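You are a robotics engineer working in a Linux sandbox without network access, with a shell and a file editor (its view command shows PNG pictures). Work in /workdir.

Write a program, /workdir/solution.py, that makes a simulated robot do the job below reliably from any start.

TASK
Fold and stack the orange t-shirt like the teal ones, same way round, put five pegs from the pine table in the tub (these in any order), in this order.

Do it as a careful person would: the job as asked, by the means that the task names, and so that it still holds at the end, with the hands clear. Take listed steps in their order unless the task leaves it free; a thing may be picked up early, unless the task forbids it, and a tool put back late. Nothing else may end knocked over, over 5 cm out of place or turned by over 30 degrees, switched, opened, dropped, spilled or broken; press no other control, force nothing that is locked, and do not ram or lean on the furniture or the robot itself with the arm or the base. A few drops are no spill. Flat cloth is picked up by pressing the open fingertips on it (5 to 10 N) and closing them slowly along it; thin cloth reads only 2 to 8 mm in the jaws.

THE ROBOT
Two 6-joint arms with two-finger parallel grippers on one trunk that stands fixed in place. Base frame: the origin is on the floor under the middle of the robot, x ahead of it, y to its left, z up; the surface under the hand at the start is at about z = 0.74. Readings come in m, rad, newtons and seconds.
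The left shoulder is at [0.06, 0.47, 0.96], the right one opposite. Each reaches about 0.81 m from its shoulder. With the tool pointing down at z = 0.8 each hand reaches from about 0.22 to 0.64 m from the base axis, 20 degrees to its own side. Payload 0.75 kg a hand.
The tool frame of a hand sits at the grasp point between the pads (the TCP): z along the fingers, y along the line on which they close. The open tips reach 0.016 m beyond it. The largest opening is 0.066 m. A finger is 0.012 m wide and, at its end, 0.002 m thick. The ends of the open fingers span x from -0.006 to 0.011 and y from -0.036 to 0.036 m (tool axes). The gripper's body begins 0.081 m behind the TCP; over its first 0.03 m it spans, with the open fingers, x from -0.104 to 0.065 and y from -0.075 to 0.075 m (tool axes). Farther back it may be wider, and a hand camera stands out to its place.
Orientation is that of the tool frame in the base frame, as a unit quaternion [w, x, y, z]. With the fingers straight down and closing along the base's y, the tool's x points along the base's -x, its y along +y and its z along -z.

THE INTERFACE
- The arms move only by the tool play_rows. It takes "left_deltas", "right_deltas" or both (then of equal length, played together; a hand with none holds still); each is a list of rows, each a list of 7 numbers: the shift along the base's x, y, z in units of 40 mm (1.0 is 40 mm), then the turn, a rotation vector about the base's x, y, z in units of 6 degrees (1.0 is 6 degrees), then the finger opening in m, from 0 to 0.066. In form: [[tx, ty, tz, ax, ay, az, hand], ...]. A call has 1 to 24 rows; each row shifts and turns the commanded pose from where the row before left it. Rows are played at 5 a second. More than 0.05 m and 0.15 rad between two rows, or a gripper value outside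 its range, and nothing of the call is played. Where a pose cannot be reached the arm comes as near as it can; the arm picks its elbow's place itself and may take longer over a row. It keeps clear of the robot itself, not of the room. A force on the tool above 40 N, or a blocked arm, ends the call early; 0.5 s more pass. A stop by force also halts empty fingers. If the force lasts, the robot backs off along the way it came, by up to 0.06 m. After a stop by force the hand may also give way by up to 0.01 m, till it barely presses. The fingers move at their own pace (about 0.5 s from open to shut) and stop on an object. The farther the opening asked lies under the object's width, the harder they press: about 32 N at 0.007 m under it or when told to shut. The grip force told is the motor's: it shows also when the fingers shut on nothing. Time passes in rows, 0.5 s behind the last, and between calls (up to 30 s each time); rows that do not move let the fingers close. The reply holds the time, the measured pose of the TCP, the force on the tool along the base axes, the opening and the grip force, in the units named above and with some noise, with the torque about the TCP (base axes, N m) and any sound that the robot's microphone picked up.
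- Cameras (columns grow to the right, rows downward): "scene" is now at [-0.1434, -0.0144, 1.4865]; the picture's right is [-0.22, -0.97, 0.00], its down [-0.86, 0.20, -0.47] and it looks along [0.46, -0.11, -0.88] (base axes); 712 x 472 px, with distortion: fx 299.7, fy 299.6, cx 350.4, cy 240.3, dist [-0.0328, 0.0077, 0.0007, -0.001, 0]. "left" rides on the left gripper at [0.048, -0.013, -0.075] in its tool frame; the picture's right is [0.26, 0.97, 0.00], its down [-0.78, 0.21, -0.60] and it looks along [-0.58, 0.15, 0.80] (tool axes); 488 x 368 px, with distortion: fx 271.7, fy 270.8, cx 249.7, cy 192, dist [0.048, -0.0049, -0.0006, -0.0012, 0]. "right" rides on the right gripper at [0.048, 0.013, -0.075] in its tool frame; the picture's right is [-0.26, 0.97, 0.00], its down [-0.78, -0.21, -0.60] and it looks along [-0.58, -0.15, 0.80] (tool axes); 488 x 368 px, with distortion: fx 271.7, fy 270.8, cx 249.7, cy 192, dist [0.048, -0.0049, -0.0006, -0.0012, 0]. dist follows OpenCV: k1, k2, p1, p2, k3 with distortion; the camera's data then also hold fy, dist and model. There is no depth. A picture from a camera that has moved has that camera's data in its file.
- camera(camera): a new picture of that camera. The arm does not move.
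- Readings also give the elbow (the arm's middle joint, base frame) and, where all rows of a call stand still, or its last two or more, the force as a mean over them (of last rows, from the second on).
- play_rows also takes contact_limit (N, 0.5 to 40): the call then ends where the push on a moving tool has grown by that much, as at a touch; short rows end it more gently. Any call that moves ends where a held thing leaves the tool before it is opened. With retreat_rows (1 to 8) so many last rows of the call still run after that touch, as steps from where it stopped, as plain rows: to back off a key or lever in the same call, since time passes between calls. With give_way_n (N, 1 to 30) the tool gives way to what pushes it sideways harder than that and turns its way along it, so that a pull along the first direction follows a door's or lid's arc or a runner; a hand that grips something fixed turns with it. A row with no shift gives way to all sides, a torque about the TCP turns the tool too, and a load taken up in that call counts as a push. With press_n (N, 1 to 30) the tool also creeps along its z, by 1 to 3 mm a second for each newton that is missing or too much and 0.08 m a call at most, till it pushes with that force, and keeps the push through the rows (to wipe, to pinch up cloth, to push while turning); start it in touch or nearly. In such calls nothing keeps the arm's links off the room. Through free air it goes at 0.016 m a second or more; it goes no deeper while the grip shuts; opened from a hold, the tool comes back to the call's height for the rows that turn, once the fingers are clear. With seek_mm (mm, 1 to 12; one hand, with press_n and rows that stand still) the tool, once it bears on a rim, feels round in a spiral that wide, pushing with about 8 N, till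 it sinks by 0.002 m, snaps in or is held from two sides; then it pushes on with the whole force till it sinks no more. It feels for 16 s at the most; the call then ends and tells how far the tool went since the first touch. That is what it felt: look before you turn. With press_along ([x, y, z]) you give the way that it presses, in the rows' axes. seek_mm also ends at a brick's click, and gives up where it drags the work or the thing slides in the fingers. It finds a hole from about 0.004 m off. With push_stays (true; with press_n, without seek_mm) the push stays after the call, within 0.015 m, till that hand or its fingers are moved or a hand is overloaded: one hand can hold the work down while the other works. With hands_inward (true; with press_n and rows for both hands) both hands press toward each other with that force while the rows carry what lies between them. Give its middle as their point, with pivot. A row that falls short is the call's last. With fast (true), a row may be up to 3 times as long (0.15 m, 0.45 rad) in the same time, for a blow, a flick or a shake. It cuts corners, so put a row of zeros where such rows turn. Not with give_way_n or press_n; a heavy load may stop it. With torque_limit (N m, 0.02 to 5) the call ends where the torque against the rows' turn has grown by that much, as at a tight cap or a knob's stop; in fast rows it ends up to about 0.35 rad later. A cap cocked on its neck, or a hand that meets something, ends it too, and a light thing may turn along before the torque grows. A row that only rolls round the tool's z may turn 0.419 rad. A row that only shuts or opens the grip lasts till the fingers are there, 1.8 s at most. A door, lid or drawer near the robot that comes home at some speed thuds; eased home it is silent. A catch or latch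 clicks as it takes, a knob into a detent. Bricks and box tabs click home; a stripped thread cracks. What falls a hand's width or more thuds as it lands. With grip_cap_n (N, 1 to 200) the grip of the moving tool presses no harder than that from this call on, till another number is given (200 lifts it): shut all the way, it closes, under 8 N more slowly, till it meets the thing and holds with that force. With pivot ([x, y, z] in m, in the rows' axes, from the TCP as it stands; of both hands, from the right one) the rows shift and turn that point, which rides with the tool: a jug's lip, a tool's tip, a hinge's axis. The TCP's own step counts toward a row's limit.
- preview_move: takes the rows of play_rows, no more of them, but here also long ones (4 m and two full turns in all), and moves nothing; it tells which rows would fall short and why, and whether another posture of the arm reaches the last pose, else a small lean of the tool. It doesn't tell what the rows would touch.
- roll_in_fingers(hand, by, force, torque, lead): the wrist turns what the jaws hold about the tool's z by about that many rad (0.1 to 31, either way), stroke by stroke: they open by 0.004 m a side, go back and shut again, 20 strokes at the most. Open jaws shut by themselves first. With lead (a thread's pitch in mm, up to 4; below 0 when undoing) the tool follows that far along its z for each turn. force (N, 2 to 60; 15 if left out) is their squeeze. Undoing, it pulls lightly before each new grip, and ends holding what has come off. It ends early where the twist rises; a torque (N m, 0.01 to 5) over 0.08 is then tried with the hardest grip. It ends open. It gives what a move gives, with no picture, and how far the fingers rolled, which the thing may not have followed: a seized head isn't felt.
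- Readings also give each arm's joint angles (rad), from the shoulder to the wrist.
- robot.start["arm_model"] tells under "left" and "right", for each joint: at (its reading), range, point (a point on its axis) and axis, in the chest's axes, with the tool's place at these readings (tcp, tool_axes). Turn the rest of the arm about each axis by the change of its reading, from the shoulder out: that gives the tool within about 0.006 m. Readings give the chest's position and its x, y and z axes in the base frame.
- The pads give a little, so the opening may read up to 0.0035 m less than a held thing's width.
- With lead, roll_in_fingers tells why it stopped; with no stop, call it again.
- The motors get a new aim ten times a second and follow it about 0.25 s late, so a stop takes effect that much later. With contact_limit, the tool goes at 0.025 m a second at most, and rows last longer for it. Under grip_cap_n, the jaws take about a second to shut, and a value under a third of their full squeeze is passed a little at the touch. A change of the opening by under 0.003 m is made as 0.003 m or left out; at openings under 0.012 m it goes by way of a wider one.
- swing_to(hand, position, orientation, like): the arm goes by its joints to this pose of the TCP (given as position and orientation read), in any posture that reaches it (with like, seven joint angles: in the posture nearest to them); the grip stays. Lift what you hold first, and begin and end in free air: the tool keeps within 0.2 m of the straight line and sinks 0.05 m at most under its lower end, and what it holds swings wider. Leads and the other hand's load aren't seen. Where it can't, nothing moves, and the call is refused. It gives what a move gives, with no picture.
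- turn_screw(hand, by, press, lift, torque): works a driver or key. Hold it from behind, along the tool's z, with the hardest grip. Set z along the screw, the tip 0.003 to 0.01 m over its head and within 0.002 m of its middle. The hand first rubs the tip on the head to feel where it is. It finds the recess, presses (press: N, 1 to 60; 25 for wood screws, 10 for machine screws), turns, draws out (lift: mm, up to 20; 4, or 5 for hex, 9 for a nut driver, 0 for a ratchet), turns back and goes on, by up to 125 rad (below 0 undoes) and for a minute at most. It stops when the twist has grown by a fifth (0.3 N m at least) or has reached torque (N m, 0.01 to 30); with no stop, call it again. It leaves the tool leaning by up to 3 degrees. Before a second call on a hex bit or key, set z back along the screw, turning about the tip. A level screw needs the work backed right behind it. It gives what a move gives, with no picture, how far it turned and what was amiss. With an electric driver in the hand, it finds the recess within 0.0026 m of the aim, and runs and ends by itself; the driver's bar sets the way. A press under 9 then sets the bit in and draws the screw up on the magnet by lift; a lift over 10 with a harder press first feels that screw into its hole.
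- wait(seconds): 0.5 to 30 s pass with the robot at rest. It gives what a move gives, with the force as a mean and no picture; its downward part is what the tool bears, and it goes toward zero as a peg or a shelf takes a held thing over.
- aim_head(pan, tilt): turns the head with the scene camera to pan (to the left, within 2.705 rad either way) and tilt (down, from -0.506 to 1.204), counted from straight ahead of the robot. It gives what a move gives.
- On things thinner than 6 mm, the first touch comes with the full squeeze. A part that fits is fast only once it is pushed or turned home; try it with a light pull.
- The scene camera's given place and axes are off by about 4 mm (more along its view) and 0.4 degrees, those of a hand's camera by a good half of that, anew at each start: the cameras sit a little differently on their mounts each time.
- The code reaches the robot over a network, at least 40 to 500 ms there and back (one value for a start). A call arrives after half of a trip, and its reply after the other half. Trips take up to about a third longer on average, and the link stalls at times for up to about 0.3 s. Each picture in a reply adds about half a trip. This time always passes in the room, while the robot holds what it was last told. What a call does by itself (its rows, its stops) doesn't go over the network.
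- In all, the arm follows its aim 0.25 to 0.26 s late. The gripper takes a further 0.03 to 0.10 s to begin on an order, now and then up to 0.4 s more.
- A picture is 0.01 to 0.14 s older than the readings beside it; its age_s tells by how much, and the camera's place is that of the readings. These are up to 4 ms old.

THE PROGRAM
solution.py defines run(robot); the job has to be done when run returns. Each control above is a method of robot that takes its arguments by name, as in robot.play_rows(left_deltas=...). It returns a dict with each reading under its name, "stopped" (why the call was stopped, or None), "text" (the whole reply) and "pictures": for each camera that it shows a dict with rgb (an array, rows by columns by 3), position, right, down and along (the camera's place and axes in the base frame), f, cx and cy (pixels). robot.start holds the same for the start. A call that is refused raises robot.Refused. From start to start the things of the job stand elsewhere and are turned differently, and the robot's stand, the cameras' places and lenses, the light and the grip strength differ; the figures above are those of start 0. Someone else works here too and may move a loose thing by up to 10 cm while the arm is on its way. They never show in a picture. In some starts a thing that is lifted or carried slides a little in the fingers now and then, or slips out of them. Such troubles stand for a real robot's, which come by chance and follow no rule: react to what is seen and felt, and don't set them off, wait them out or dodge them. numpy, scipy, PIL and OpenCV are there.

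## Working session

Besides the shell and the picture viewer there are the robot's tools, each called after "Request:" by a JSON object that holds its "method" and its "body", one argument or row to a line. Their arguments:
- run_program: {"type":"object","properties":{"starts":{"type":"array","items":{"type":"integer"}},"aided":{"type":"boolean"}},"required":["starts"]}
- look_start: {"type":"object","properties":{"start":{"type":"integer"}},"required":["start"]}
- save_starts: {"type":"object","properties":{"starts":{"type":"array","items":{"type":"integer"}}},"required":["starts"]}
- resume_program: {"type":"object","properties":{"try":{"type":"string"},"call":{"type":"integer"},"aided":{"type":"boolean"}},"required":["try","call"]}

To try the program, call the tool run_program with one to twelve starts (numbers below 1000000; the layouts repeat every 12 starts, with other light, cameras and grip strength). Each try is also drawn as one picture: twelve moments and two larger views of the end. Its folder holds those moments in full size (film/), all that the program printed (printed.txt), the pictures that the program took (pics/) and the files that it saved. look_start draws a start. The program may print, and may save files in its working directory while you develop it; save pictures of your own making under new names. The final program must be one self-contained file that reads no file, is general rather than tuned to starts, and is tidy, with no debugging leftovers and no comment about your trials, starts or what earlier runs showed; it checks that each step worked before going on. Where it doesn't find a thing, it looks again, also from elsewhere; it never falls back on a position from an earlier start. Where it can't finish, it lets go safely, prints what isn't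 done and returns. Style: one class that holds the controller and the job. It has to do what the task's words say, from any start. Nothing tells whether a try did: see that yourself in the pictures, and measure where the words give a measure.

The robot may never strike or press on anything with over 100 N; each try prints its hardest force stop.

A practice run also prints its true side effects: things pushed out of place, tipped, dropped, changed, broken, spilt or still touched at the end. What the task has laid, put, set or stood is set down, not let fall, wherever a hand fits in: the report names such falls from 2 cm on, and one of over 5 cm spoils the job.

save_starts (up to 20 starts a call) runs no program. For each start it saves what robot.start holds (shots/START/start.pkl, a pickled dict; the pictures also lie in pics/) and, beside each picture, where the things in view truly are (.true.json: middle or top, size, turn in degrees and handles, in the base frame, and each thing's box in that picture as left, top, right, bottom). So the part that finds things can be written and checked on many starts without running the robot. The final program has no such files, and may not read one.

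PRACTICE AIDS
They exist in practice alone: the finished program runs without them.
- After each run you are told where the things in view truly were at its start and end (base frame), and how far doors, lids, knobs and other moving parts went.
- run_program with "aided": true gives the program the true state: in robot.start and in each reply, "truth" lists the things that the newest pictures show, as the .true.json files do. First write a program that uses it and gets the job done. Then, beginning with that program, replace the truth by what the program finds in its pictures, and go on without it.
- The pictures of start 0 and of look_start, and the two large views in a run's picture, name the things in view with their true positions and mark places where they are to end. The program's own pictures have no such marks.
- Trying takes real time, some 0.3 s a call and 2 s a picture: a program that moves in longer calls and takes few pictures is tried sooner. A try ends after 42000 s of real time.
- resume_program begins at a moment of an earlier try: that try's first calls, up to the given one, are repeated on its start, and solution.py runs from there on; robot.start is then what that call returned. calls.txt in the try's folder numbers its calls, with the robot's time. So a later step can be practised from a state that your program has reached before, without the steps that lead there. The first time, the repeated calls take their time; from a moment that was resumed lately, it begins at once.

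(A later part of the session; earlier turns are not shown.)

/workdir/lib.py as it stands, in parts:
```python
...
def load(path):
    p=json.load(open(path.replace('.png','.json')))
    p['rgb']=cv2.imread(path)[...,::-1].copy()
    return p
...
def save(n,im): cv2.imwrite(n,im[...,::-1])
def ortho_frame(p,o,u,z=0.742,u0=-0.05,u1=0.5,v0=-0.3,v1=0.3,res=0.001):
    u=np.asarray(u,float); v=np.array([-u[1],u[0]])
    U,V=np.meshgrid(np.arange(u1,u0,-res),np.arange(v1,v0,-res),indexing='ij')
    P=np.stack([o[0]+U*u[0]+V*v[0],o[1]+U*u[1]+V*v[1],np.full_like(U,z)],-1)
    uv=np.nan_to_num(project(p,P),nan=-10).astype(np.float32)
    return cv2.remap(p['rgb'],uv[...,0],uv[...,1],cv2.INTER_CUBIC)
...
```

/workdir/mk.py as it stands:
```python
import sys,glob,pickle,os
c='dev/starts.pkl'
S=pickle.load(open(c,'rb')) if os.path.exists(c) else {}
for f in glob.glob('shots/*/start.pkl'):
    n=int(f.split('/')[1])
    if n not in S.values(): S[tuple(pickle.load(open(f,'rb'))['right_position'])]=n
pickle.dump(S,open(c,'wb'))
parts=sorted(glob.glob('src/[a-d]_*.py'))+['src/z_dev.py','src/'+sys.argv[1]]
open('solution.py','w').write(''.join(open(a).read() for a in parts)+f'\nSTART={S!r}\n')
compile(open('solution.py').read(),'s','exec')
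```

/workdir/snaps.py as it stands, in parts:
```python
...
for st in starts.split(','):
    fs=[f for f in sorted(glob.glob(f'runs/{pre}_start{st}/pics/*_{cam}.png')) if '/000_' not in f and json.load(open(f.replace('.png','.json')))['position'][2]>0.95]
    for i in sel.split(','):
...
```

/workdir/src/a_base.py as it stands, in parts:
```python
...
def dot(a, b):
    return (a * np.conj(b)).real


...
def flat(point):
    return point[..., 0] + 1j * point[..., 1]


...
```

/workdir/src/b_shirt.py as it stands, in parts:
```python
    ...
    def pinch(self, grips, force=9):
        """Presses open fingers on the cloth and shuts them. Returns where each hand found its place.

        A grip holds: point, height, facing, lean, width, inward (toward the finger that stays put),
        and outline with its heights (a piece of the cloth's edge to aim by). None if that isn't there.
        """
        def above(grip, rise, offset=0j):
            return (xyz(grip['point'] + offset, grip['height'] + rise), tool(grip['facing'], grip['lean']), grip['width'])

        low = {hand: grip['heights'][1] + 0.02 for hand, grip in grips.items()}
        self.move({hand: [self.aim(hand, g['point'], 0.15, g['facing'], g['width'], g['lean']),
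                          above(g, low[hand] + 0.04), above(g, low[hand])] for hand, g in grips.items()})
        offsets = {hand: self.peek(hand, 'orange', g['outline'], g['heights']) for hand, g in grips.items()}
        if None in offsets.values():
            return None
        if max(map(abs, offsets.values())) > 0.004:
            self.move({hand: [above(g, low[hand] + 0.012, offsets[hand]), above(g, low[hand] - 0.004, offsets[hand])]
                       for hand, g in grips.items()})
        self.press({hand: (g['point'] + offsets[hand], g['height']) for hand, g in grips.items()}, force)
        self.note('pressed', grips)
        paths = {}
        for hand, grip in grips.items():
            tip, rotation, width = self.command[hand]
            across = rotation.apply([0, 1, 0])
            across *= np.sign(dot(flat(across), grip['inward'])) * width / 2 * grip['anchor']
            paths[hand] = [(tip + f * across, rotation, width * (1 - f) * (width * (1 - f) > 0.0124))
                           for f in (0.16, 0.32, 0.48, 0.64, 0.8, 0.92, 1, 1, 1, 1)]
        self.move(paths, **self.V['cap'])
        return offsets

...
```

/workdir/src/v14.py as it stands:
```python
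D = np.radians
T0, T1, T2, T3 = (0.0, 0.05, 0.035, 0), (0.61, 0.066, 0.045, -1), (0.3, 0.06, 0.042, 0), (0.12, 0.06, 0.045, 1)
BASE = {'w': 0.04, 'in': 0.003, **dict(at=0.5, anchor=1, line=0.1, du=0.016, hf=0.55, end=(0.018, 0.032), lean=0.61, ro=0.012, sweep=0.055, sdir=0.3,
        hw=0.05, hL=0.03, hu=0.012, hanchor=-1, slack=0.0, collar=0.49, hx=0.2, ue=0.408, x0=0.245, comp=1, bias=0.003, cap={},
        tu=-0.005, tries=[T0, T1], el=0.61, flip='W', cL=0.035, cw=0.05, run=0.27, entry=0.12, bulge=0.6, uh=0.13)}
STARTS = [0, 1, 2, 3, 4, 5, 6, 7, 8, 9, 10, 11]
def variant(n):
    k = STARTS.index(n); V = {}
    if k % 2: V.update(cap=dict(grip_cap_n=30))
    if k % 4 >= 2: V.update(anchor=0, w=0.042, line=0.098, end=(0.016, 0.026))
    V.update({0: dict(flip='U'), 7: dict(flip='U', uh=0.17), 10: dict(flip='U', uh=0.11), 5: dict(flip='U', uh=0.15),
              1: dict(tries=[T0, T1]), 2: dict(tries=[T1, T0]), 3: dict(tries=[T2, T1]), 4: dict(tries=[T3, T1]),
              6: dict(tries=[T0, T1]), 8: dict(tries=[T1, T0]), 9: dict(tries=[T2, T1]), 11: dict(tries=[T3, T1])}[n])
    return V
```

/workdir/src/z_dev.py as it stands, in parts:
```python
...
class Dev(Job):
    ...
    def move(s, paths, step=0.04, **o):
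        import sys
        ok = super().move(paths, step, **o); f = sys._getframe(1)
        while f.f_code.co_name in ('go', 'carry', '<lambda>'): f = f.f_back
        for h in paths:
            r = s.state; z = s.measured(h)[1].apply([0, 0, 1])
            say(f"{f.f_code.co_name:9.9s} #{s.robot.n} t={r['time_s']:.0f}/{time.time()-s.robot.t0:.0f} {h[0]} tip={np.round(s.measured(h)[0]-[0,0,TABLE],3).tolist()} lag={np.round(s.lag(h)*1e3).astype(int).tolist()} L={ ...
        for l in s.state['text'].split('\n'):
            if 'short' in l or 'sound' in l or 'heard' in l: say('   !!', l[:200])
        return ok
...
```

```bash
cd /workdir; for s in 24 25 31 32; do grep -E "^(close|lift)" runs/011_start$s/log.txt | sed -n '3,6p' | sed -E 's/rt=[0-9]+ //; s/rot=.*F=/F=/; s/ q=.*//' ; done; python3 - <<'E'
s=open('src/b_shirt.py').read()
s=s.replace('''            across = rotation.apply([0, 1, 0])
            across *= np.sign(dot(flat(across), grip['inward'])) * width / 2 * grip['anchor']
''','''            across = rotation.apply([0, width / 2, 0])
            across = np.r_[across[:2] * np.sign(dot(flat(across), grip['inward'])) * grip['anchor'], -abs(across[2])]
''')
open('src/b_shirt.py','w').write(s)
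s=open('src/z_dev.py').read()
s=s.replace("np.arccos(-z[2])","np.arccos(min(1, -z[2]))")
open('src/z_dev.py','w').write(s)
s=open('src/v14.py').read()
s=s.replace("(0.61, 0.066, 0.045, -1)","(0.61, 0.066, 0.045, 0)").replace("hL=0.03, hu=0.012, hanchor=-1","hL=0.035, hu=0.012, hanchor=0")
open('src/v14.py','w').write(s)
E
python3 mk.py v14.py && timeout 300 python3 dry.py 7 2>&1 | tail
```

```text
close    t=45.5 r tip=[0.5047, -0.0569, 0.7441] err=[1.0, 2.0, 16.0] F=[-3.4, -3.0, 12.5] o=0.0049 g=6.4
close2   t=47.1 r tip=[0.5047, -0.057, 0.7441] err=[1.0, 2.0, 12.0] F=[-7.3, -7.0, 9.8] o=0.0049 g=6.3
close    t=88.4 l tip=[0.3062, -0.1253, 0.7447] err=[-3.0, -11.0, 15.0] F=[5.5, -14.7, 6.0] o=0.0035 g=29.8
close    t=88.4 r tip=[0.2986, -0.2906, 0.7448] err=[5.0, 11.0, 11.0] F=[3.3, 7.2, 7.4] o=0.0032 g=24.3
close    t=34.3 r tip=[0.4996, -0.0282, 0.7435] err=[5.0, 3.0, 12.0] F=[18.8, 17.7, 12.7] o=0.0061 g=3.3
close2   t=35.5 r tip=[0.4996, -0.0283, 0.7436] err=[5.0, 3.0, 8.0] F=[7.3, 5.1, 9.7] o=0.0061 g=3.7
close    t=71.3 l tip=[0.2622, -0.1538, 0.745] err=[-1.0, -5.0, 13.0] F=[7.5, -22.2, 7.5] o=0.0045 g=17.2
close    t=71.3 r tip=[0.3205, -0.3812, 0.7345] err=[-4.0, 7.0, 5.0] F=[-11.7, 3.2, 8.4] o=0.0 g=21.1
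close2   t=32.6 r tip=[0.5017, -0.053, 0.7439] err=[0.0, 2.0, 10.0] F=[8.6, 8.8, 7.8] o=0.0063 g=4.1
close    t=71.5 l tip=[0.2793, -0.0853, 0.7616] err=[2.0, -11.0, 20.0] F=[6.0, -14.4, 9.7] o=0.0019 g=25.7
close    t=71.5 r tip=[0.2914, -0.2884, 0.748] err=[2.0, 8.0, 9.0] F=[-1.0, 3.0, 6.6] o=0.0038 g=25.9
lift     t=74.4 l tip=[0.1947, -0.0874, 0.9376] err=[3.0, 2.0, -22.0] F=[0.0, 2.0, -9.6] o=0.0017 g=26.0
close    t=40.0 r tip=[0.4782, -0.0511, 0.7865] err=[-2.0, -0.0, 1.0] F=[-29.0, -15.1, 7.5] o=0.0 g=25.6
close    t=78.4 l tip=[0.2628, -0.0762, 0.7384] err=[-1.0, -6.0, 7.0] F=[6.8, -21.6, 4.4] o=0.0 g=22.9
close    t=78.4 r tip=[0.3115, -0.3165, 0.7435] err=[1.0, 9.0, 11.0] F=[-0.9, 3.3, 13.7] o=0.0033 g=32.4
lift     t=81.7 l tip=[0.1779, -0.0996, 0.9662] err=[-0.0, 2.0, -24.0] F=[0.4, 1.2, -8.7] o=0.0 g=23.0
7 rows 574
```

Request:
{"method": "run_program", "body": {
  "starts": [0,1,2,3,4,5,6,7,8,9,10,11],
  "aided": true
}}

```text
start 0: the program ran to its end; ended at 241 s after 178 calls; force stops 1, the hardest at 40 N; side effects: none; picture: runs/014_start0/film.png
truly, at the start (base frame, m): orange t-shirt middle [0.441, -0.265, 0.742], its own corners (two of the hem, then the upper outer ends) [[0.228, -0.454, 0.742], [0.193, -0.123, 0.742], [0.529, -0.001, 0.743], [0.582, -0.504, 0.743]], the middle of its top edge [0.643, -0.243, 0.742], 100% lying open; peg middle [0.304, 0.161, 0.748], turned 112.0 degrees; peg tub top [0.739, 0.26, 0.744], turned 75.0 degrees; peg middle [0.327, -0.06, 0.748], turned -169.0 degrees; peg middle [0.59, 0.117, 0.748], turned -60.0 degrees; peg middle [0.236, 0.002, 0.748], turned 89.0 degrees; peg middle [0.469, 0.12, 0.748], turned -23.0 degrees
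truly, at the end (base frame, m): orange t-shirt middle [0.32, -0.597, 0.794], its own corners (two of the hem, then the upper outer ends) [[0.437, -0.561, 0.794], [0.424, -0.664, 0.787], [0.348, -0.559, 0.796], [0.338, -0.629, 0.798]], the middle of its top edge [0.418, -0.596, 0.792], 26% lying open; peg middle [0.736, 0.274, 0.752], turned 85.0 degrees; peg tub top [0.7, 0.274, 0.744], turned 81.0 degrees; peg middle [0.715, 0.284, 0.752], turned 75.0 degrees; peg middle [0.685, 0.289, 0.752], turned -100.0 degrees; peg middle [0.736, 0.254, 0.768], turned 77.0 degrees; peg middle [0.696, 0.29, 0.768], turned -91.0 degrees; folded teal t-shirt middle [0.356, -0.616, 0.771], turned -90.0 degrees; folded teal t-shirt middle [0.355, -0.613, 0.75], turned -93.0 degrees

start 1: the program ran to its end; ended at 296 s after 205 calls; force stops 0; side effects: none; picture: runs/014_start1/film.png
truly, at the start (base frame, m): orange t-shirt middle [0.441, -0.264, 0.742], its own corners (two of the hem, then the upper outer ends) [[0.228, -0.454, 0.742], [0.193, -0.123, 0.742], [0.529, -0.001, 0.743], [0.582, -0.503, 0.743]], the middle of its top edge [0.643, -0.243, 0.742], 100% lying open; peg middle [0.417, 0.182, 0.748], turned -141.0 degrees; peg tub top [0.699, 0.211, 0.744], turned -175.0 degrees; peg middle [0.51, 0.152, 0.748], turned 153.0 degrees; peg middle [0.346, -0.03, 0.748], turned -105.0 degrees; peg middle [0.472, 0.042, 0.748], turned -131.0 degrees; peg middle [0.368, 0.058, 0.748], turned -47.0 degrees
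truly, at the end (base frame, m): orange t-shirt middle [0.389, -0.583, 0.781], its own corners (two of the hem, then the upper outer ends) [[0.464, -0.567, 0.742], [0.475, -0.683, 0.8], [0.388, -0.544, 0.764], [0.413, -0.518, 0.776]], the middle of its top edge [0.462, -0.471, 0.751], 30% lying open; peg middle [0.715, 0.244, 0.752], turned 93.0 degrees; peg tub top [0.679, 0.23, 0.744], turned -174.0 degrees; peg middle [0.698, 0.245, 0.767], turned -86.0 degrees; peg middle [0.697, 0.24, 0.752], turned 90.0 degrees; peg middle [0.679, 0.243, 0.752], turned -86.0 degrees; peg middle [0.722, 0.242, 0.768], turned -84.0 degrees; folded teal t-shirt middle [0.36, -0.664, 0.771], turned -85.0 degrees; folded teal t-shirt middle [0.36, -0.643, 0.75], turned -83.0 degrees

start 2: the program ran to its end; ended at 256 s after 187 calls; force stops 0; side effects: none; picture: runs/014_start2/film.png
truly, at the start (base frame, m): orange t-shirt middle [0.473, -0.121, 0.742], its own corners (two of the hem, then the upper outer ends) [[0.259, -0.31, 0.742], [0.226, 0.021, 0.742], [0.562, 0.141, 0.743], [0.612, -0.361, 0.743]], the middle of its top edge [0.675, -0.101, 0.742], 100% lying open; peg middle [0.371, 0.347, 0.748], turned 4.0 degrees; peg tub top [0.597, 0.313, 0.744], turned -99.0 degrees; peg middle [0.732, 0.305, 0.748], turned -12.0 degrees; peg middle [0.358, 0.184, 0.748], turned -87.0 degrees; peg middle [0.265, 0.138, 0.748], turned -62.0 degrees; peg middle [0.496, 0.165, 0.748], turned -126.0 degrees; tub middle [0.597, 0.313, 0.762], turned -99.0 degrees
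truly, at the end (base frame, m): orange t-shirt middle [0.354, -0.507, 0.8], its own corners (two of the hem, then the upper outer ends) [[0.454, -0.41, 0.798], [0.443, -0.493, 0.794], [0.387, -0.465, 0.794], [0.371, -0.5, 0.794]], the middle of its top edge [0.437, -0.478, 0.798], 25% lying open; peg middle [0.629, 0.292, 0.752], turned -114.0 degrees; peg tub top [0.597, 0.312, 0.744], turned -99.0 degrees; peg middle [0.6, 0.31, 0.752], turned -104.0 degrees; peg middle [0.58, 0.318, 0.752], turned -98.0 degrees; peg middle [0.617, 0.31, 0.752], turned -110.0 degrees; peg middle [0.598, 0.315, 0.768], turned -102.0 degrees; folded teal t-shirt middle [0.374, -0.501, 0.771], turned -86.0 degrees; folded teal t-shirt middle [0.374, -0.496, 0.75], turned -89.0 degrees

start 3: the program ran to its end; ended at 287 s after 189 calls; force stops 0; side effects: none; picture: runs/014_start3/film.png
truly, at the start (base frame, m): orange t-shirt middle [0.506, -0.167, 0.742], its own corners (two of the hem, then the upper outer ends) [[0.296, -0.361, 0.742], [0.256, -0.03, 0.742], [0.59, 0.097, 0.743], [0.65, -0.404, 0.743]], the middle of its top edge [0.707, -0.143, 0.742], 100% lying open; peg middle [0.361, 0.118, 0.748], turned 0.0 degrees; peg tub top [0.693, 0.413, 0.744], turned 105.0 degrees; peg middle [0.285, 0.066, 0.748], turned -93.0 degrees; peg middle [0.308, 0.221, 0.748], turned 75.0 degrees; peg middle [0.645, 0.145, 0.748], turned -155.0 degrees; peg middle [0.531, 0.215, 0.748], turned -158.0 degrees; tub middle [0.693, 0.413, 0.762], turned 105.0 degrees
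truly, at the end (base frame, m): orange t-shirt middle [0.454, -0.536, 0.795], its own corners (two of the hem, then the upper outer ends) [[0.581, -0.443, 0.781], [0.543, -0.578, 0.787], [0.491, -0.551, 0.793], [0.5, -0.542, 0.799]], the middle of its top edge [0.546, -0.528, 0.798], 28% lying open; peg middle [0.727, 0.389, 0.752], turned 59.0 degrees; peg tub top [0.702, 0.404, 0.744], turned 105.0 degrees; peg middle [0.739, 0.428, 0.759], turned -68.0 degrees; peg middle [0.685, 0.407, 0.752], turned -66.0 degrees; peg middle [0.714, 0.424, 0.76], turned 118.0 degrees; peg middle [0.692, 0.411, 0.771], turned 108.0 degrees; folded teal t-shirt middle [0.492, -0.551, 0.771], turned -92.0 degrees; folded teal t-shirt middle [0.49, -0.537, 0.75], turned -102.0 degrees

start 4: the program ran to its end; ended at 246 s after 167 calls; force stops 0; side effects: none; picture: runs/014_start4/film.png
truly, at the start (base frame, m): orange t-shirt middle [0.441, -0.064, 0.742], its own corners (two of the hem, then the upper outer ends) [[0.228, -0.254, 0.742], [0.193, 0.077, 0.742], [0.529, 0.199, 0.743], [0.582, -0.303, 0.743]], the middle of its top edge [0.643, -0.043, 0.742], 100% lying open; peg middle [0.445, 0.352, 0.748], turned -130.0 degrees; peg tub top [0.696, 0.247, 0.744], turned -69.0 degrees; peg middle [0.225, 0.296, 0.748], turned -3.0 degrees; peg middle [0.305, 0.368, 0.748], turned 87.0 degrees; peg middle [0.444, 0.209, 0.748], turned 23.0 degrees; peg middle [0.63, 0.395, 0.748], turned 106.0 degrees; folded teal t-shirt middle [0.336, -0.394, 0.771], turned -93.0 degrees; folded teal t-shirt middle [0.334, -0.393, 0.75], turned -95.0 degrees
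truly, at the end (base frame, m): orange t-shirt middle [0.369, -0.099, 0.751], its own corners (two of the hem, then the upper outer ends) [[0.352, -0.242, 0.772], [0.472, -0.023, 0.75], [0.48, 0.031, 0.743], [0.419, -0.103, 0.752]], the middle of its top edge [0.467, -0.146, 0.742], 39% lying open; peg middle [0.737, 0.272, 0.752], turned -67.0 degrees; peg tub top [0.695, 0.259, 0.744], turned -72.0 degrees; peg middle [0.707, 0.255, 0.752], turned 108.0 degrees; peg middle [0.676, 0.243, 0.752], turned 108.0 degrees; peg middle [0.728, 0.254, 0.752], turned -62.0 degrees; peg middle [0.702, 0.253, 0.768], turned 111.0 degrees; folded teal t-shirt middle [0.336, -0.394, 0.771], turned -93.0 degrees; folded teal t-shirt middle [0.334, -0.393, 0.75], turned -95.0 degrees

start 5: the program ran to its end; ended at 285 s after 220 calls; force stops 9, the hardest at 40 N; side effects: none; picture: runs/014_start5/film.png
truly, at the start (base frame, m): orange t-shirt middle [0.43, -0.168, 0.742], its own corners (two of the hem, then the upper outer ends) [[0.209, -0.348, 0.742], [0.189, -0.016, 0.742], [0.529, 0.091, 0.743], [0.56, -0.412, 0.743]], the middle of its top edge [0.632, -0.155, 0.742], 100% lying open; peg middle [0.568, 0.142, 0.748], turned 24.0 degrees; peg tub top [0.572, 0.384, 0.744], turned 38.0 degrees; peg middle [0.341, 0.242, 0.748], turned -97.0 degrees; peg middle [0.289, 0.104, 0.748], turned -61.0 degrees; peg middle [0.696, 0.165, 0.748], turned 57.0 degrees; peg middle [0.255, 0.244, 0.748], turned 159.0 degrees; tub middle [0.572, 0.384, 0.762], turned 38.0 degrees
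truly, at the end (base frame, m): orange t-shirt middle [0.363, -0.519, 0.798], its own corners (two of the hem, then the upper outer ends) [[0.429, -0.448, 0.792], [0.481, -0.598, 0.792], [0.404, -0.528, 0.806], [0.4, -0.503, 0.799]], the middle of its top edge [0.455, -0.499, 0.783], 28% lying open; peg middle [0.607, 0.363, 0.752], turned -137.0 degrees; peg tub top [0.577, 0.379, 0.744], turned 38.0 degrees; peg middle [0.594, 0.38, 0.752], turned 51.0 degrees; peg middle [0.584, 0.401, 0.771], turned 39.0 degrees; peg middle [0.587, 0.353, 0.768], turned 43.0 degrees; peg middle [0.735, 0.133, 0.748], turned 60.0 degrees; folded teal t-shirt middle [0.361, -0.522, 0.771], turned -93.0 degrees; tub middle [0.577, 0.379, 0.762], turned 38.0 degrees; folded teal t-shirt middle [0.366, -0.523, 0.75], turned -96.0 degrees

start 6: the program ran to its end; ended at 232 s after 159 calls; force stops 1, the hardest at 40 N; side effects: none; picture: runs/014_start6/film.png
truly, at the start (base frame, m): orange t-shirt middle [0.47, -0.166, 0.742], its own corners (two of the hem, then the upper outer ends) [[0.266, -0.365, 0.742], [0.216, -0.036, 0.742], [0.545, 0.1, 0.742], [0.621, -0.399, 0.743]], the middle of its top edge [0.67, -0.136, 0.742], 100% lying open; peg middle [0.349, 0.16, 0.748], turned 10.0 degrees; peg tub top [0.754, 0.379, 0.744], turned -99.0 degrees; peg middle [0.421, 0.223, 0.748], turned 171.0 degrees; peg middle [0.351, 0.246, 0.748], turned -96.0 degrees; peg middle [0.622, 0.283, 0.748], turned 161.0 degrees; peg middle [0.461, 0.147, 0.748], turned -156.0 degrees; tub middle [0.754, 0.379, 0.762], turned -99.0 degrees
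truly, at the end (base frame, m): orange t-shirt middle [0.385, -0.168, 0.752], its own corners (two of the hem, then the upper outer ends) [[0.401, -0.294, 0.759], [0.51, -0.083, 0.745], [0.423, -0.031, 0.741], [0.438, -0.172, 0.751]], the middle of its top edge [0.49, -0.189, 0.742], 36% lying open; peg middle [0.76, 0.377, 0.752], turned 72.0 degrees; peg tub top [0.717, 0.384, 0.744], turned -103.0 degrees; peg middle [0.726, 0.382, 0.752], turned 76.0 degrees; peg middle [0.703, 0.386, 0.752], turned -107.0 degrees; peg middle [0.741, 0.378, 0.763], turned -100.0 degrees; peg middle [0.716, 0.39, 0.768], turned -99.0 degrees; folded teal t-shirt middle [0.333, -0.502, 0.771], turned -89.0 degrees; folded teal t-shirt middle [0.331, -0.499, 0.75], turned -91.0 degrees

start 7: the program ran to its end; ended at 237 s after 191 calls; force stops 0; side effects: peg3 was dropped, not set down; peg was let fall 7 cm into its place; picture: runs/014_start7/film.png
truly, at the start (base frame, m): orange t-shirt middle [0.456, -0.265, 0.742], its own corners (two of the hem, then the upper outer ends) [[0.253, -0.466, 0.742], [0.201, -0.137, 0.742], [0.53, 0.002, 0.743], [0.609, -0.497, 0.743]], the middle of its top edge [0.656, -0.234, 0.742], 100% lying open; peg middle [0.279, -0.047, 0.748], turned 59.0 degrees; peg tub top [0.727, 0.302, 0.744], turned -100.0 degrees; peg middle [0.403, 0.048, 0.748], turned -93.0 degrees; peg middle [0.268, 0.188, 0.748], turned -10.0 degrees; peg middle [0.536, 0.031, 0.748], turned -4.0 degrees; peg middle [0.574, 0.121, 0.748], turned 94.0 degrees; tub middle [0.727, 0.302, 0.762], turned -100.0 degrees
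truly, at the end (base frame, m): orange t-shirt middle [0.331, -0.623, 0.795], its own corners (two of the hem, then the upper outer ends) [[0.422, -0.54, 0.76], [0.437, -0.688, 0.788], [0.364, -0.569, 0.793], [0.376, -0.626, 0.791]], the middle of its top edge [0.43, -0.611, 0.789], 25% lying open; peg middle [0.742, 0.289, 0.752], turned -98.0 degrees; peg tub top [0.711, 0.305, 0.744], turned -102.0 degrees; peg middle [0.715, 0.299, 0.752], turned -108.0 degrees; peg middle [0.526, 0.179, 0.748], turned -28.0 degrees; peg middle [0.536, 0.031, 0.748], turned -4.0 degrees; peg middle [0.574, 0.121, 0.748], turned 94.0 degrees; tub middle [0.711, 0.305, 0.762], turned -102.0 degrees; folded teal t-shirt middle [0.367, -0.649, 0.771], turned -97.0 degrees; folded teal t-shirt middle [0.365, -0.651, 0.75], turned -99.0 degrees

start 8: the program ran to its end; ended at 252 s after 184 calls; force stops 0; side effects: none; picture: runs/014_start8/film.png
truly, at the start (base frame, m): orange t-shirt middle [0.441, -0.265, 0.742], its own corners (two of the hem, then the upper outer ends) [[0.228, -0.454, 0.742], [0.193, -0.123, 0.742], [0.529, -0.001, 0.743], [0.582, -0.504, 0.743]], the middle of its top edge [0.643, -0.243, 0.742], 100% lying open; peg middle [0.479, 0.058, 0.748], turned 35.0 degrees; peg tub top [0.687, 0.298, 0.744], turned 105.0 degrees; peg middle [0.379, 0.184, 0.748], turned -112.0 degrees; peg middle [0.361, 0.087, 0.748], turned -169.0 degrees; peg middle [0.577, 0.062, 0.748], turned 154.0 degrees; peg middle [0.347, 0.01, 0.748], turned 170.0 degrees
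truly, at the end (base frame, m): orange t-shirt middle [0.361, -0.636, 0.803], its own corners (two of the hem, then the upper outer ends) [[0.452, -0.548, 0.793], [0.412, -0.651, 0.79], [0.385, -0.629, 0.791], [0.387, -0.638, 0.807]], the middle of its top edge [0.437, -0.605, 0.793], 24% lying open; peg middle [0.729, 0.31, 0.752], turned -72.0 degrees; peg tub top [0.688, 0.297, 0.744], turned 105.0 degrees; peg middle [0.644, 0.292, 0.752], turned 105.0 degrees; peg middle [0.669, 0.3, 0.752], turned 96.0 degrees; peg middle [0.705, 0.313, 0.752], turned -68.0 degrees; peg middle [0.689, 0.299, 0.752], turned 106.0 degrees; folded teal t-shirt middle [0.36, -0.629, 0.771], turned -72.0 degrees; folded teal t-shirt middle [0.358, -0.623, 0.75], turned -74.0 degrees

start 9: the program ran to its end; ended at 235 s after 179 calls; force stops 0; side effects: none; picture: runs/014_start9/film.png
truly, at the start (base frame, m): orange t-shirt middle [0.441, -0.065, 0.742], its own corners (two of the hem, then the upper outer ends) [[0.228, -0.254, 0.742], [0.193, 0.077, 0.742], [0.529, 0.199, 0.743], [0.582, -0.304, 0.743]], the middle of its top edge [0.643, -0.043, 0.742], 100% lying open; peg middle [0.477, 0.252, 0.748], turned -14.0 degrees; peg tub top [0.485, 0.381, 0.744], turned 180.0 degrees; peg middle [0.682, 0.378, 0.748], turned 17.0 degrees; peg middle [0.317, 0.33, 0.748], turned 176.0 degrees; peg middle [0.281, 0.264, 0.748], turned -143.0 degrees; peg middle [0.63, 0.251, 0.748], turned 26.0 degrees; tub middle [0.485, 0.381, 0.762], turned 180.0 degrees
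truly, at the end (base frame, m): orange t-shirt middle [0.485, -0.102, 0.746], its own corners (two of the hem, then the upper outer ends) [[0.268, -0.172, 0.746], [0.258, 0.038, 0.742], [0.58, 0.019, 0.742], [0.61, -0.091, 0.757]], the middle of its top edge [0.684, -0.12, 0.742], 72% lying open; peg middle [0.52, 0.394, 0.752], turned 97.0 degrees; peg tub top [0.485, 0.381, 0.744], turned 180.0 degrees; peg middle [0.504, 0.395, 0.752], turned 89.0 degrees; peg middle [0.461, 0.376, 0.752], turned -85.0 degrees; peg middle [0.511, 0.381, 0.768], turned -89.0 degrees; peg middle [0.484, 0.375, 0.752], turned -92.0 degrees; folded teal t-shirt middle [0.408, -0.443, 0.771], turned -78.0 degrees; folded teal t-shirt middle [0.408, -0.434, 0.75], turned -81.0 degrees; tub middle [0.485, 0.381, 0.762], turned 180.0 degrees

start 10: the program ran to its end; ended at 273 s after 184 calls; force stops 0; side effects: none; picture: runs/014_start10/film.png
truly, at the start (base frame, m): orange t-shirt middle [0.488, -0.175, 0.742], its own corners (two of the hem, then the upper outer ends) [[0.275, -0.364, 0.742], [0.24, -0.033, 0.742], [0.576, 0.088, 0.743], [0.628, -0.414, 0.743]], the middle of its top edge [0.69, -0.153, 0.742], 100% lying open; peg middle [0.234, 0.299, 0.748], turned -171.0 degrees; peg tub top [0.745, 0.326, 0.744], turned 103.0 degrees; peg middle [0.57, 0.427, 0.748], turned 174.0 degrees; peg middle [0.42, 0.201, 0.748], turned -153.0 degrees; peg middle [0.536, 0.246, 0.748], turned -16.0 degrees; peg middle [0.606, 0.146, 0.748], turned -41.0 degrees; tub middle [0.745, 0.326, 0.762], turned 103.0 degrees
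truly, at the end (base frame, m): orange t-shirt middle [0.356, -0.569, 0.795], its own corners (two of the hem, then the upper outer ends) [[0.463, -0.487, 0.785], [0.462, -0.618, 0.788], [0.393, -0.574, 0.786], [0.394, -0.591, 0.798]], the middle of its top edge [0.458, -0.558, 0.787], 28% lying open; peg middle [0.756, 0.354, 0.752], turned 104.0 degrees; peg tub top [0.716, 0.336, 0.744], turned 109.0 degrees; peg middle [0.726, 0.346, 0.752], turned 108.0 degrees; peg middle [0.697, 0.33, 0.752], turned 108.0 degrees; peg middle [0.739, 0.356, 0.763], turned -65.0 degrees; peg middle [0.713, 0.337, 0.763], turned -76.0 degrees; folded teal t-shirt middle [0.375, -0.564, 0.771], turned -87.0 degrees; folded teal t-shirt middle [0.375, -0.559, 0.75], turned -89.0 degrees

start 11: the program ran to its end; ended at 246 s after 184 calls; force stops 0; side effects: none; picture: runs/014_start11/film.png
truly, at the start (base frame, m): orange t-shirt middle [0.491, -0.215, 0.742], its own corners (two of the hem, then the upper outer ends) [[0.278, -0.404, 0.742], [0.243, -0.073, 0.742], [0.579, 0.048, 0.743], [0.632, -0.454, 0.743]], the middle of its top edge [0.693, -0.193, 0.742], 100% lying open; peg middle [0.353, 0.138, 0.748], turned 177.0 degrees; peg tub top [0.721, 0.288, 0.744], turned -30.0 degrees; peg middle [0.286, 0.235, 0.748], turned -139.0 degrees; peg middle [0.578, 0.211, 0.748], turned -39.0 degrees; peg middle [0.542, 0.136, 0.748], turned 166.0 degrees; peg middle [0.299, 0.037, 0.748], turned 115.0 degrees; tub middle [0.721, 0.288, 0.762], turned -30.0 degrees
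truly, at the end (base frame, m): orange t-shirt middle [0.399, -0.597, 0.796], its own corners (two of the hem, then the upper outer ends) [[0.505, -0.533, 0.793], [0.486, -0.602, 0.794], [0.444, -0.601, 0.801], [0.436, -0.601, 0.805]], the middle of its top edge [0.49, -0.57, 0.796], 26% lying open; peg middle [0.738, 0.284, 0.752], turned -123.0 degrees; peg tub top [0.7, 0.297, 0.744], turned -31.0 degrees; peg middle [0.713, 0.305, 0.752], turned -120.0 degrees; peg middle [0.693, 0.318, 0.752], turned -123.0 degrees; peg middle [0.728, 0.296, 0.764], turned 61.0 degrees; peg middle [0.695, 0.324, 0.781], turned -116.0 degrees; folded teal t-shirt middle [0.41, -0.588, 0.771], turned -75.0 degrees; folded teal t-shirt middle [0.408, -0.579, 0.75], turned -78.0 degrees
```

```bash
cd /workdir; cat > sn.py <<'E'
# sn.py out prefix starts tags cols : rectified hand-camera views at SNAP strip/packet and the end (with the pile's outline)
import sys,glob,re,os
from lib import *
out,pre,starts,tags,cols=sys.argv[1:6]; cols=int(cols); res=float(os.environ.get('RES',0.0013)); ims=[]
sts=starts.split(',') if starts!='all' else sorted((d.split('start')[1] for d in glob.glob(f'runs/{pre}_start*')),key=int)
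for st in sts:
    d=f'runs/{pre}_start{st}'; L=open(d+'/log.txt').read()
    for tag in tags.split(','):
        F=r'\(([-\d.]+),([-\d.]+)\)@([-\d.]+)'
        u0,u1,vv=(-0.04,0.49,0.15) if tag=='strip' else (0.17,0.5,0.15)
        m=re.findall(rf'SNAP {tag} (\d+) '+F,L); z=0.752
        if tag=='end':
            a=re.findall(r'FIND #\d+ right teal '+F,L); b=re.findall(r'FIND #(\d+) right orange',L); z=0.795
            m=[(b[-1],*a[0])] if a and b else []
        if not m: ims.append(np.zeros((int((u1-u0)/res),int(2*vv/res),3),np.uint8)); continue
        n,x,y,a=m[-1]; a=np.radians(float(a)); p=load(glob.glob(f'{d}/pics/{int(n):03d}_right.png')[0]); o=np.array([float(x),float(y)]); u=np.array([np.cos(a),np.sin(a)])
        im=ortho_frame(p,o,u,z,u0,u1,-vv,vv,res).astype(np.float32); im=np.clip(im*200/np.percentile(im[...,0],90),0,255).astype(np.uint8)
        if tag=='end':
            P=np.array([[0.223,.0945],[.433,.0945],[.452,.055],[.435,0],[.452,-.055],[.433,-.0945],[.223,-.0945]])
            cv2.polylines(im,[np.round(np.c_[(vv-P[:,1])/res,(u1-P[:,0])/res]).astype(np.int32)],True,(0,255,255),1)
        cv2.putText(im,st,(3,14),0,0.5,(0,0,255),2); ims.append(im)
H=max(i.shape[0] for i in ims); W=max(i.shape[1] for i in ims)
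ims=[np.pad(i,((0,H+2-i.shape[0]),(0,W+2-i.shape[1]),(0,0))) for i in ims]
while len(ims)%cols: ims.append(np.zeros_like(ims[0]))
save(out,np.vstack([np.hstack(ims[i:i+cols]) for i in range(0,len(ims),cols)]))
E
ls runs/014_start0/pics | head -30 | tr '\n' ' '; grep SNAP runs/014_start0/log.txt | head; for s in 0 1 2 3 4 5 6 7 8 9 10 11; do grep -o "t=[0-9]*/[0-9]*" runs/014_start$s/log.txt | tail -1; done | tr '\n' ' '; head -12 runs/014_start0/calls.txt | cut -c1-150
```

```text
000_left.json 000_left.png 000_right.json 000_right.png 000_scene.json 000_scene.png 003_scene.json 003_scene.png 005_right.json 005_right.png 009_right.json 009_right.png 017_scene.json 017_scene.png 019_right.json 019_right.png 022_right.json 022_right.png 030_scene.json 030_scene.png 044_scene.json 044_scene.png 046_right.json 046_right.png 050_left.json 050_left.png 051_right.json 051_right.png 055_left.json 055_left.png    SNAP pressed 8 right
   SNAP pressed 18 right
   SNAP strip 37 (0.247,-0.183)@8.9
   SNAP pressed 44 left
   SNAP pressed 45 right
   SNAP top 50 (0.057,-0.213)@8.9 found (0.008,-0.175)@2.9 0.0
   SNAP packet 62 (0.052,-0.201)@8.0
   SNAP pressed 70 right
   SNAP carry 74
   SNAP carry 77
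t=240/2000 t=296/2161 t=255/1987 t=287/2241 t=246/1489 t=285/1964 t=231/1517 t=237/2219 t=251/1965 t=235/1246 t=273/2266 t=246/2018 1 1.2 s aim_head
2 3.8 s play_rows
3 3.9 s camera
4 7.0 s play_rows
5 7.1 s camera
6 8.2 s play_rows
7 9.3 s play_rows
8 9.4 s camera
9 12.1 s play_rows
10 15.1 s play_rows
11 16.4 s play_rows
12 18.0 s play_rows
```

```bash
cd /workdir; cat >> lib.py <<'E'
import glob as _g
def picmap(d):
    calls=[int(l.split()[0]) for l in open(d+'/calls.txt') if l.split()[3:4]==['camera']]
    fs=sorted((f for f in _g.glob(d+'/pics/*.png') if '/000_' not in f),key=lambda f:int(f.split('/')[-1].split('_')[0]))
    return dict(zip(calls,fs))
E
sed -i "s#p=load(glob.glob(f'{d}/pics/{int(n):03d}_right.png')\[0\])#p=load(picmap(d)[int(n)])#" sn.py; python3 -c "
from lib import *
m=picmap('runs/014_start0'); print(len(m), len(_g.glob('runs/014_start0/pics/*.png')) if 0 else '', m[37], m[62], m[50])" 2>&1 | tail -1; python3 sn.py pics/a.png 014 all packet,end 6; RES=0.0016 python3 sn.py pics/b.png 014 all strip 6
```

```text
51  runs/014_start0/pics/046_right.png runs/014_start0/pics/075_right.png runs/014_start0/pics/062_scene.png
```

View /workdir/pics/a.png

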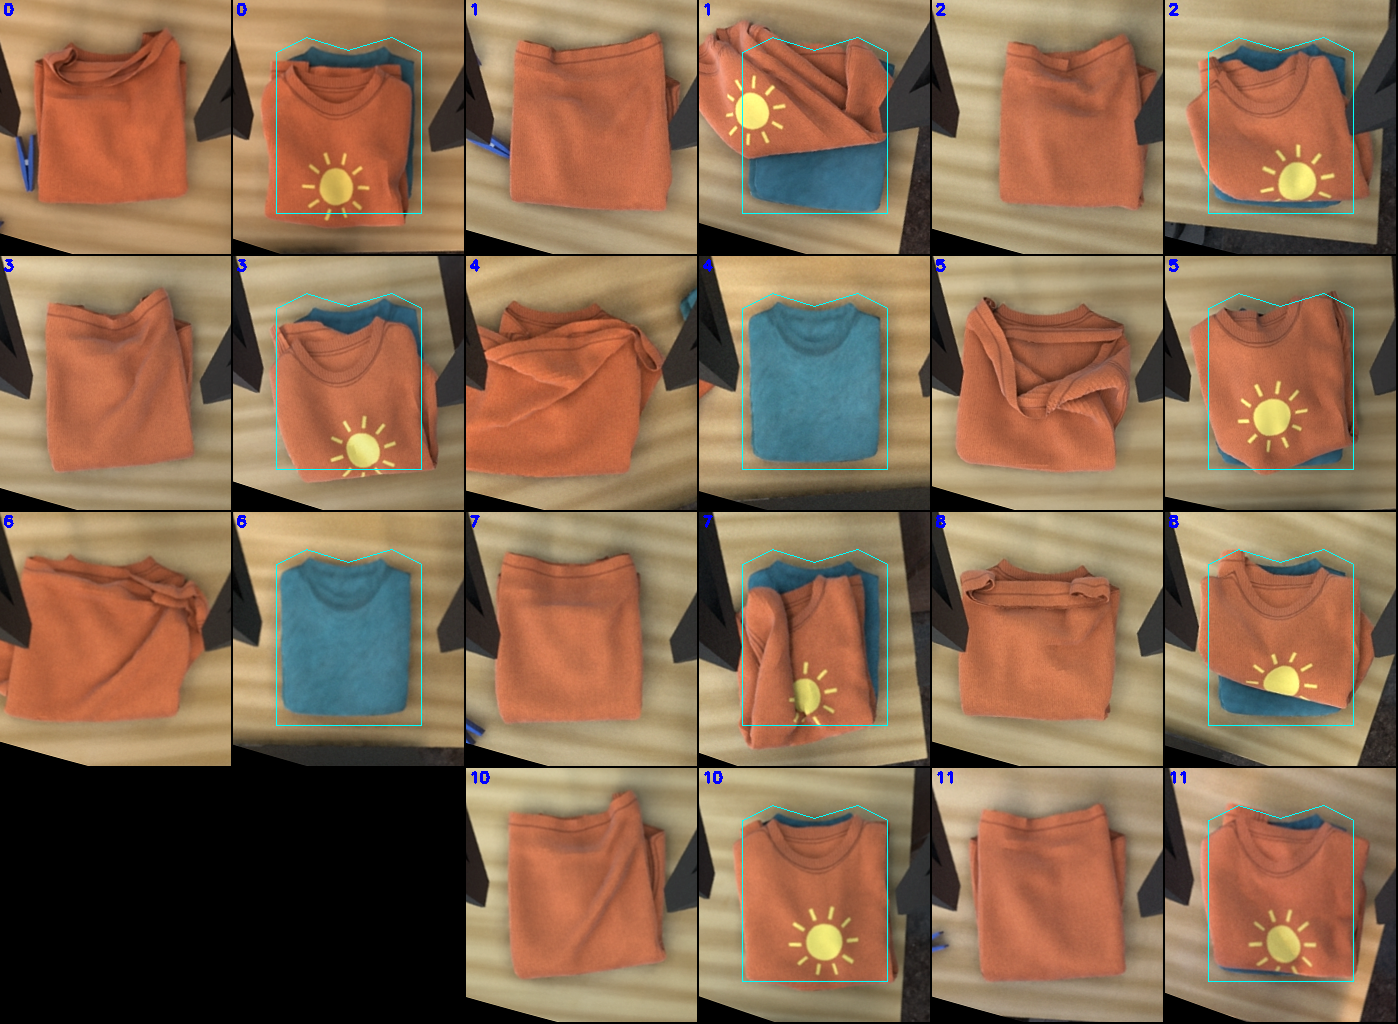

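View /workdir/pics/b.png

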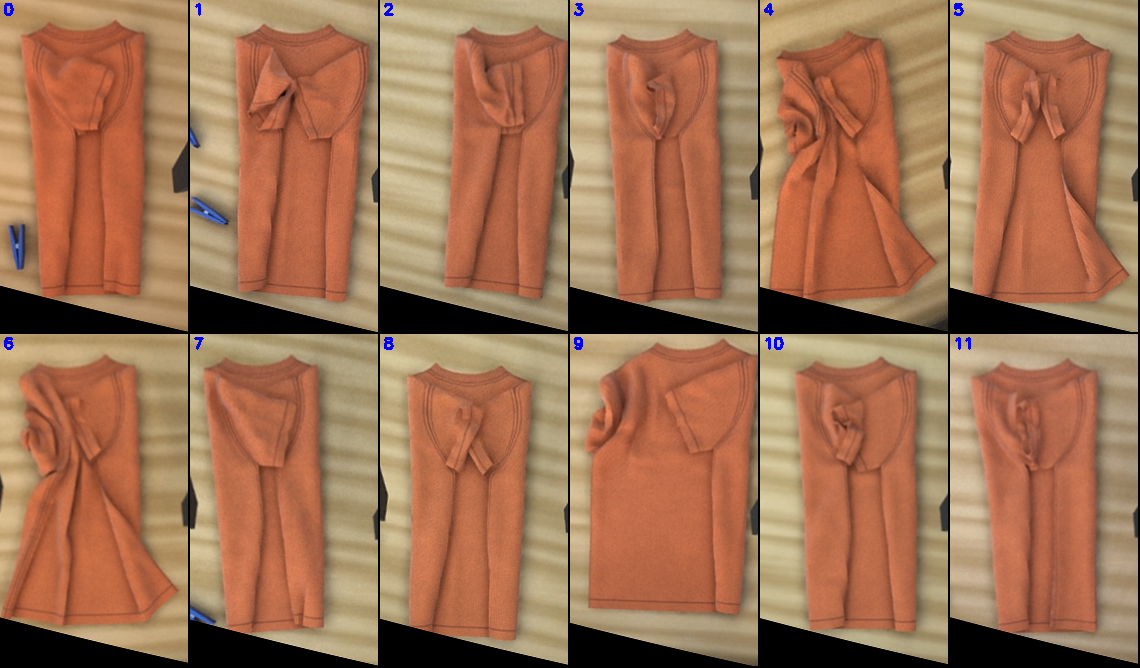

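```bash
cd /workdir; for s in 4 6 9 1; do echo "== $s"; awk '/SNAP strip/{exit} {print}' runs/014_start$s/log.txt | grep -E "^fold_side|^pinch.*o=[0-9]\.|FIND|!!|PEEK" | cut -c1-175; done
```

```text
== 4
   FIND #3 scene orange (0.214,-0.093)@5.7 mid (0.550,-0.060) [0.0, 0.0] 0.94 0.73
   PEEK #5 right orange (-0.4,-0.9)
pinch     #8 t=13/97 r tip=[0.556,-0.258,0.003] lag=[-2,2,-15] L=2 F=[-18,-10,12] o=4.5 g=5 
fold_side #9 t=16/178 r tip=[0.549,-0.068,0.026] lag=[1,0,-8] L=32 F=[4,5,3] o=4.2 g=5 
fold_side #10 t=17/196 r tip=[0.548,-0.069,0.018] lag=[2,2,-6] L=33 F=[-10,-12,6] o=12.2 g=0 
fold_side #11 t=19/227 r tip=[0.557,-0.015,0.037] lag=[5,6,20] L=39 F=[-3,-6,-5] o=12.2 g=0 
   FIND #13 scene orange (0.212,-0.099)@5.2 mid (0.549,-0.069) [11.0, -34.0] 0.9 0.71
   FIND #19 scene orange (0.206,-0.147)@0.8 mid (0.543,-0.143) [9.0, -18.0] 0.9 0.74
   PEEK #21 right orange (-6.4,10.7)
pinch     #25 t=46/455 r tip=[0.513,0.077,0.011] lag=[4,-13,-12] L=44 F=[10,21,7] o=3.2 g=23 
fold_side #26 t=49/545 r tip=[0.533,-0.125,0.029] lag=[4,0,3] L=35 F=[-18,-6,4] o=2.9 g=23 
fold_side #27 t=50/580 r tip=[0.533,-0.125,0.029] lag=[4,0,5] L=35 F=[-13,-6,2] o=11.8 g=0 
fold_side #28 t=52/628 r tip=[0.547,-0.181,0.056] lag=[8,-1,22] L=35 F=[9,4,-7] o=11.8 g=0 
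   FIND #30 scene orange (0.243,-0.082)@-24.7 mid (0.550,-0.223) [-14.0, 50.0, -15.0] 0.86 0.72
   FIND #42 scene orange (0.245,-0.027)@-22.6 mid (0.557,-0.156) [-12.0, 30.0, -29.0] 0.77 0.69
== 6
   FIND #3 scene orange (0.242,-0.199)@8.7 mid (0.576,-0.148) [0.0, 0.0] 0.9 0.93
   PEEK #5 right orange (-2.0,-5.2)
pinch     #9 t=18/219 r tip=[0.583,-0.363,0.002] lag=[0,-2,-13] L=1 F=[-10,-1,10] o=5.9 g=5 
fold_side #10 t=21/287 r tip=[0.575,-0.168,0.022] lag=[2,2,-6] L=32 F=[6,6,4] o=3.0 g=28 
fold_side #11 t=22/315 r tip=[0.575,-0.169,0.014] lag=[2,4,-2] L=32 F=[9,8,3] o=12.2 g=0 
fold_side #12 t=24/346 r tip=[0.578,-0.115,0.029] lag=[8,9,28] L=34 F=[-4,-6,-8] o=12.2 g=0 
   FIND #14 scene orange (0.241,-0.205)@6.7 mid (0.576,-0.165) [1.0, -27.0] 0.85 0.69
   PEEK #16 right orange (-2.0,2.7)
pinch     #19 t=42/564 r tip=[0.529,0.045,0.009] lag=[-5,-3,-17] L=34 F=[11,15,9] o=5.7 g=4 
fold_side #20 t=45/651 r tip=[0.568,-0.148,0.028] lag=[6,-1,-2] L=35 F=[-24,-8,5] o=3.0 g=28 
fold_side #21 t=46/681 r tip=[0.568,-0.149,0.026] lag=[5,-1,-2] L=35 F=[-26,-8,5] o=11.9 g=0 
fold_side #22 t=48/718 r tip=[0.588,-0.206,0.045] lag=[10,2,24] L=35 F=[-2,0,-7] o=11.9 g=0 
   FIND #24 scene orange (0.245,-0.149)@-7.0 mid (0.580,-0.189) [-9.0, 22.0, -32.0] 0.76 0.64
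   FIND #34 scene orange (0.244,-0.127)@-4.6 mid (0.580,-0.154) [-6.0, 15.0, -32.0] 0.74 0.62
== 9
   FIND #3 scene orange (0.197,-0.089)@5.6 mid (0.533,-0.056) [0.0, 0.0] 0.88 0.78
   PEEK #5 right orange (12.7,1.3)
pinch     #10 t=14/105 r tip=[0.555,-0.252,0.001] lag=[1,5,-16] L=1 F=[-20,-11,11] o=3.9 g=10 
fold_side #11 t=17/189 r tip=[0.543,-0.065,0.023] lag=[4,3,-5] L=32 F=[-2,-2,4] o=3.6 g=9 
fold_side #12 t=18/215 r tip=[0.543,-0.065,0.021] lag=[3,2,-7] L=32 F=[4,6,5] o=11.5 g=0 
fold_side #13 t=20/245 r tip=[0.55,-0.013,0.034] lag=[8,10,25] L=39 F=[-4,-7,-6] o=11.5 g=0 
   FIND #15 scene orange (0.194,-0.097)@5.4 mid (0.530,-0.066) [5.0, -18.0] 0.85 0.77
   FIND #21 scene orange (0.179,-0.122)@-1.4 mid (0.516,-0.131) [4.0, -11.0] 0.81 0.62
   PEEK #23 right orange (7.9,28.6)
   !! right hand out of reach, approached as far as the arm can: row 1 (row 1: joint 2 at its end (1 is at the shoulder); short by 0.008 m and 0.0 rad)
   !! right hand out of reach, approached as far as the arm can: row 1 (row 1: joint 2 at its end (1 is at the shoulder); short by 0.007 m and 0.0 rad)
   !! right hand out of reach, approached as far as the arm can: row 1 (row 1: joint 2 at its end (1 is at the shoulder); short by 0.007 m and 0.0 rad)
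pinch     #34 t=50/536 r tip=[0.503,0.095,0.012] lag=[10,-8,0] L=46 F=[10,24,2] o=3.4 g=7 
fold_side #35 t=53/624 r tip=[0.517,-0.097,0.027] lag=[8,2,5] L=35 F=[-18,-8,5] o=3.4 g=7 
fold_side #36 t=54/653 r tip=[0.517,-0.096,0.027] lag=[7,1,8] L=35 F=[-5,-1,3] o=12.6 g=0 
fold_side #37 t=56/688 r tip=[0.529,-0.155,0.054] lag=[12,2,26] L=34 F=[14,6,-8] o=12.6 g=0 
   FIND #39 scene orange (0.188,-0.080)@-4.9 mid (0.524,-0.109) [15.0, 26.0, 0.0] 0.86 0.6
   FIND #45 scene orange (0.232,-0.091)@-1.0 mid (0.569,-0.097) [35.0, -3.0, -23.0] 0.89 0.81
== 1
   FIND #3 scene orange (0.219,-0.292)@6.1 mid (0.555,-0.256) [0.0, 0.0] 0.94 0.72
   PEEK #5 right orange (-3.7,-8.5)
pinch     #9 t=13/81 r tip=[0.556,-0.463,0.001] lag=[2,5,-9] L=1 F=[-18,-3,9] o=4.7 g=4 
fold_side #10 t=16/164 r tip=[0.548,-0.275,0.021] lag=[4,3,-3] L=34 F=[-23,-15,4] o=4.1 g=3 
fold_side #11 t=18/194 r tip=[0.549,-0.274,0.02] lag=[3,3,-4] L=34 F=[-8,-6,6] o=12.2 g=0 
fold_side #12 t=19/228 r tip=[0.554,-0.22,0.037] lag=[9,8,24] L=32 F=[4,3,-8] o=12.1 g=0 
   FIND #14 scene orange (0.214,-0.291)@6.1 mid (0.549,-0.255) [28.0, -11.0] 0.95 0.79
   PEEK #16 right orange (-8.2,11.3)
pinch     #20 t=32/323 r tip=[0.501,-0.042,0.002] lag=[6,-7,-9] L=7 F=[18,22,9] o=0.0 g=18 
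   FIND #24 scene orange (0.216,-0.282)@6.1 mid (0.551,-0.246) [21.0, 2.0] 0.95 0.8
   PEEK #26 right orange (-6.3,8.8)
pinch     #30 t=49/471 r tip=[0.505,-0.035,0.003] lag=[6,-10,-11] L=10 F=[8,12,8] o=2.2 g=23 
fold_side #31 t=52/543 r tip=[0.539,-0.232,0.034] lag=[5,1,-2] L=35 F=[-19,-4,4] o=2.0 g=23 
fold_side #32 t=53/563 r tip=[0.539,-0.232,0.034] lag=[5,1,-3] L=35 F=[-12,-2,5] o=11.9 g=0 
fold_side #33 t=54/577 r tip=[0.557,-0.286,0.055] lag=[11,0,21] L=36 F=[-3,1,-8] o=11.9 g=0 
   FIND #35 scene orange (0.220,-0.304)@8.6 mid (0.554,-0.254) [16.0, -19.0, -9.0] 0.92 0.82
   FIND #47 scene orange (0.245,-0.205)@11.9 mid (0.576,-0.135) [15.0, -20.0, -9.0] 0.91 0.93
```

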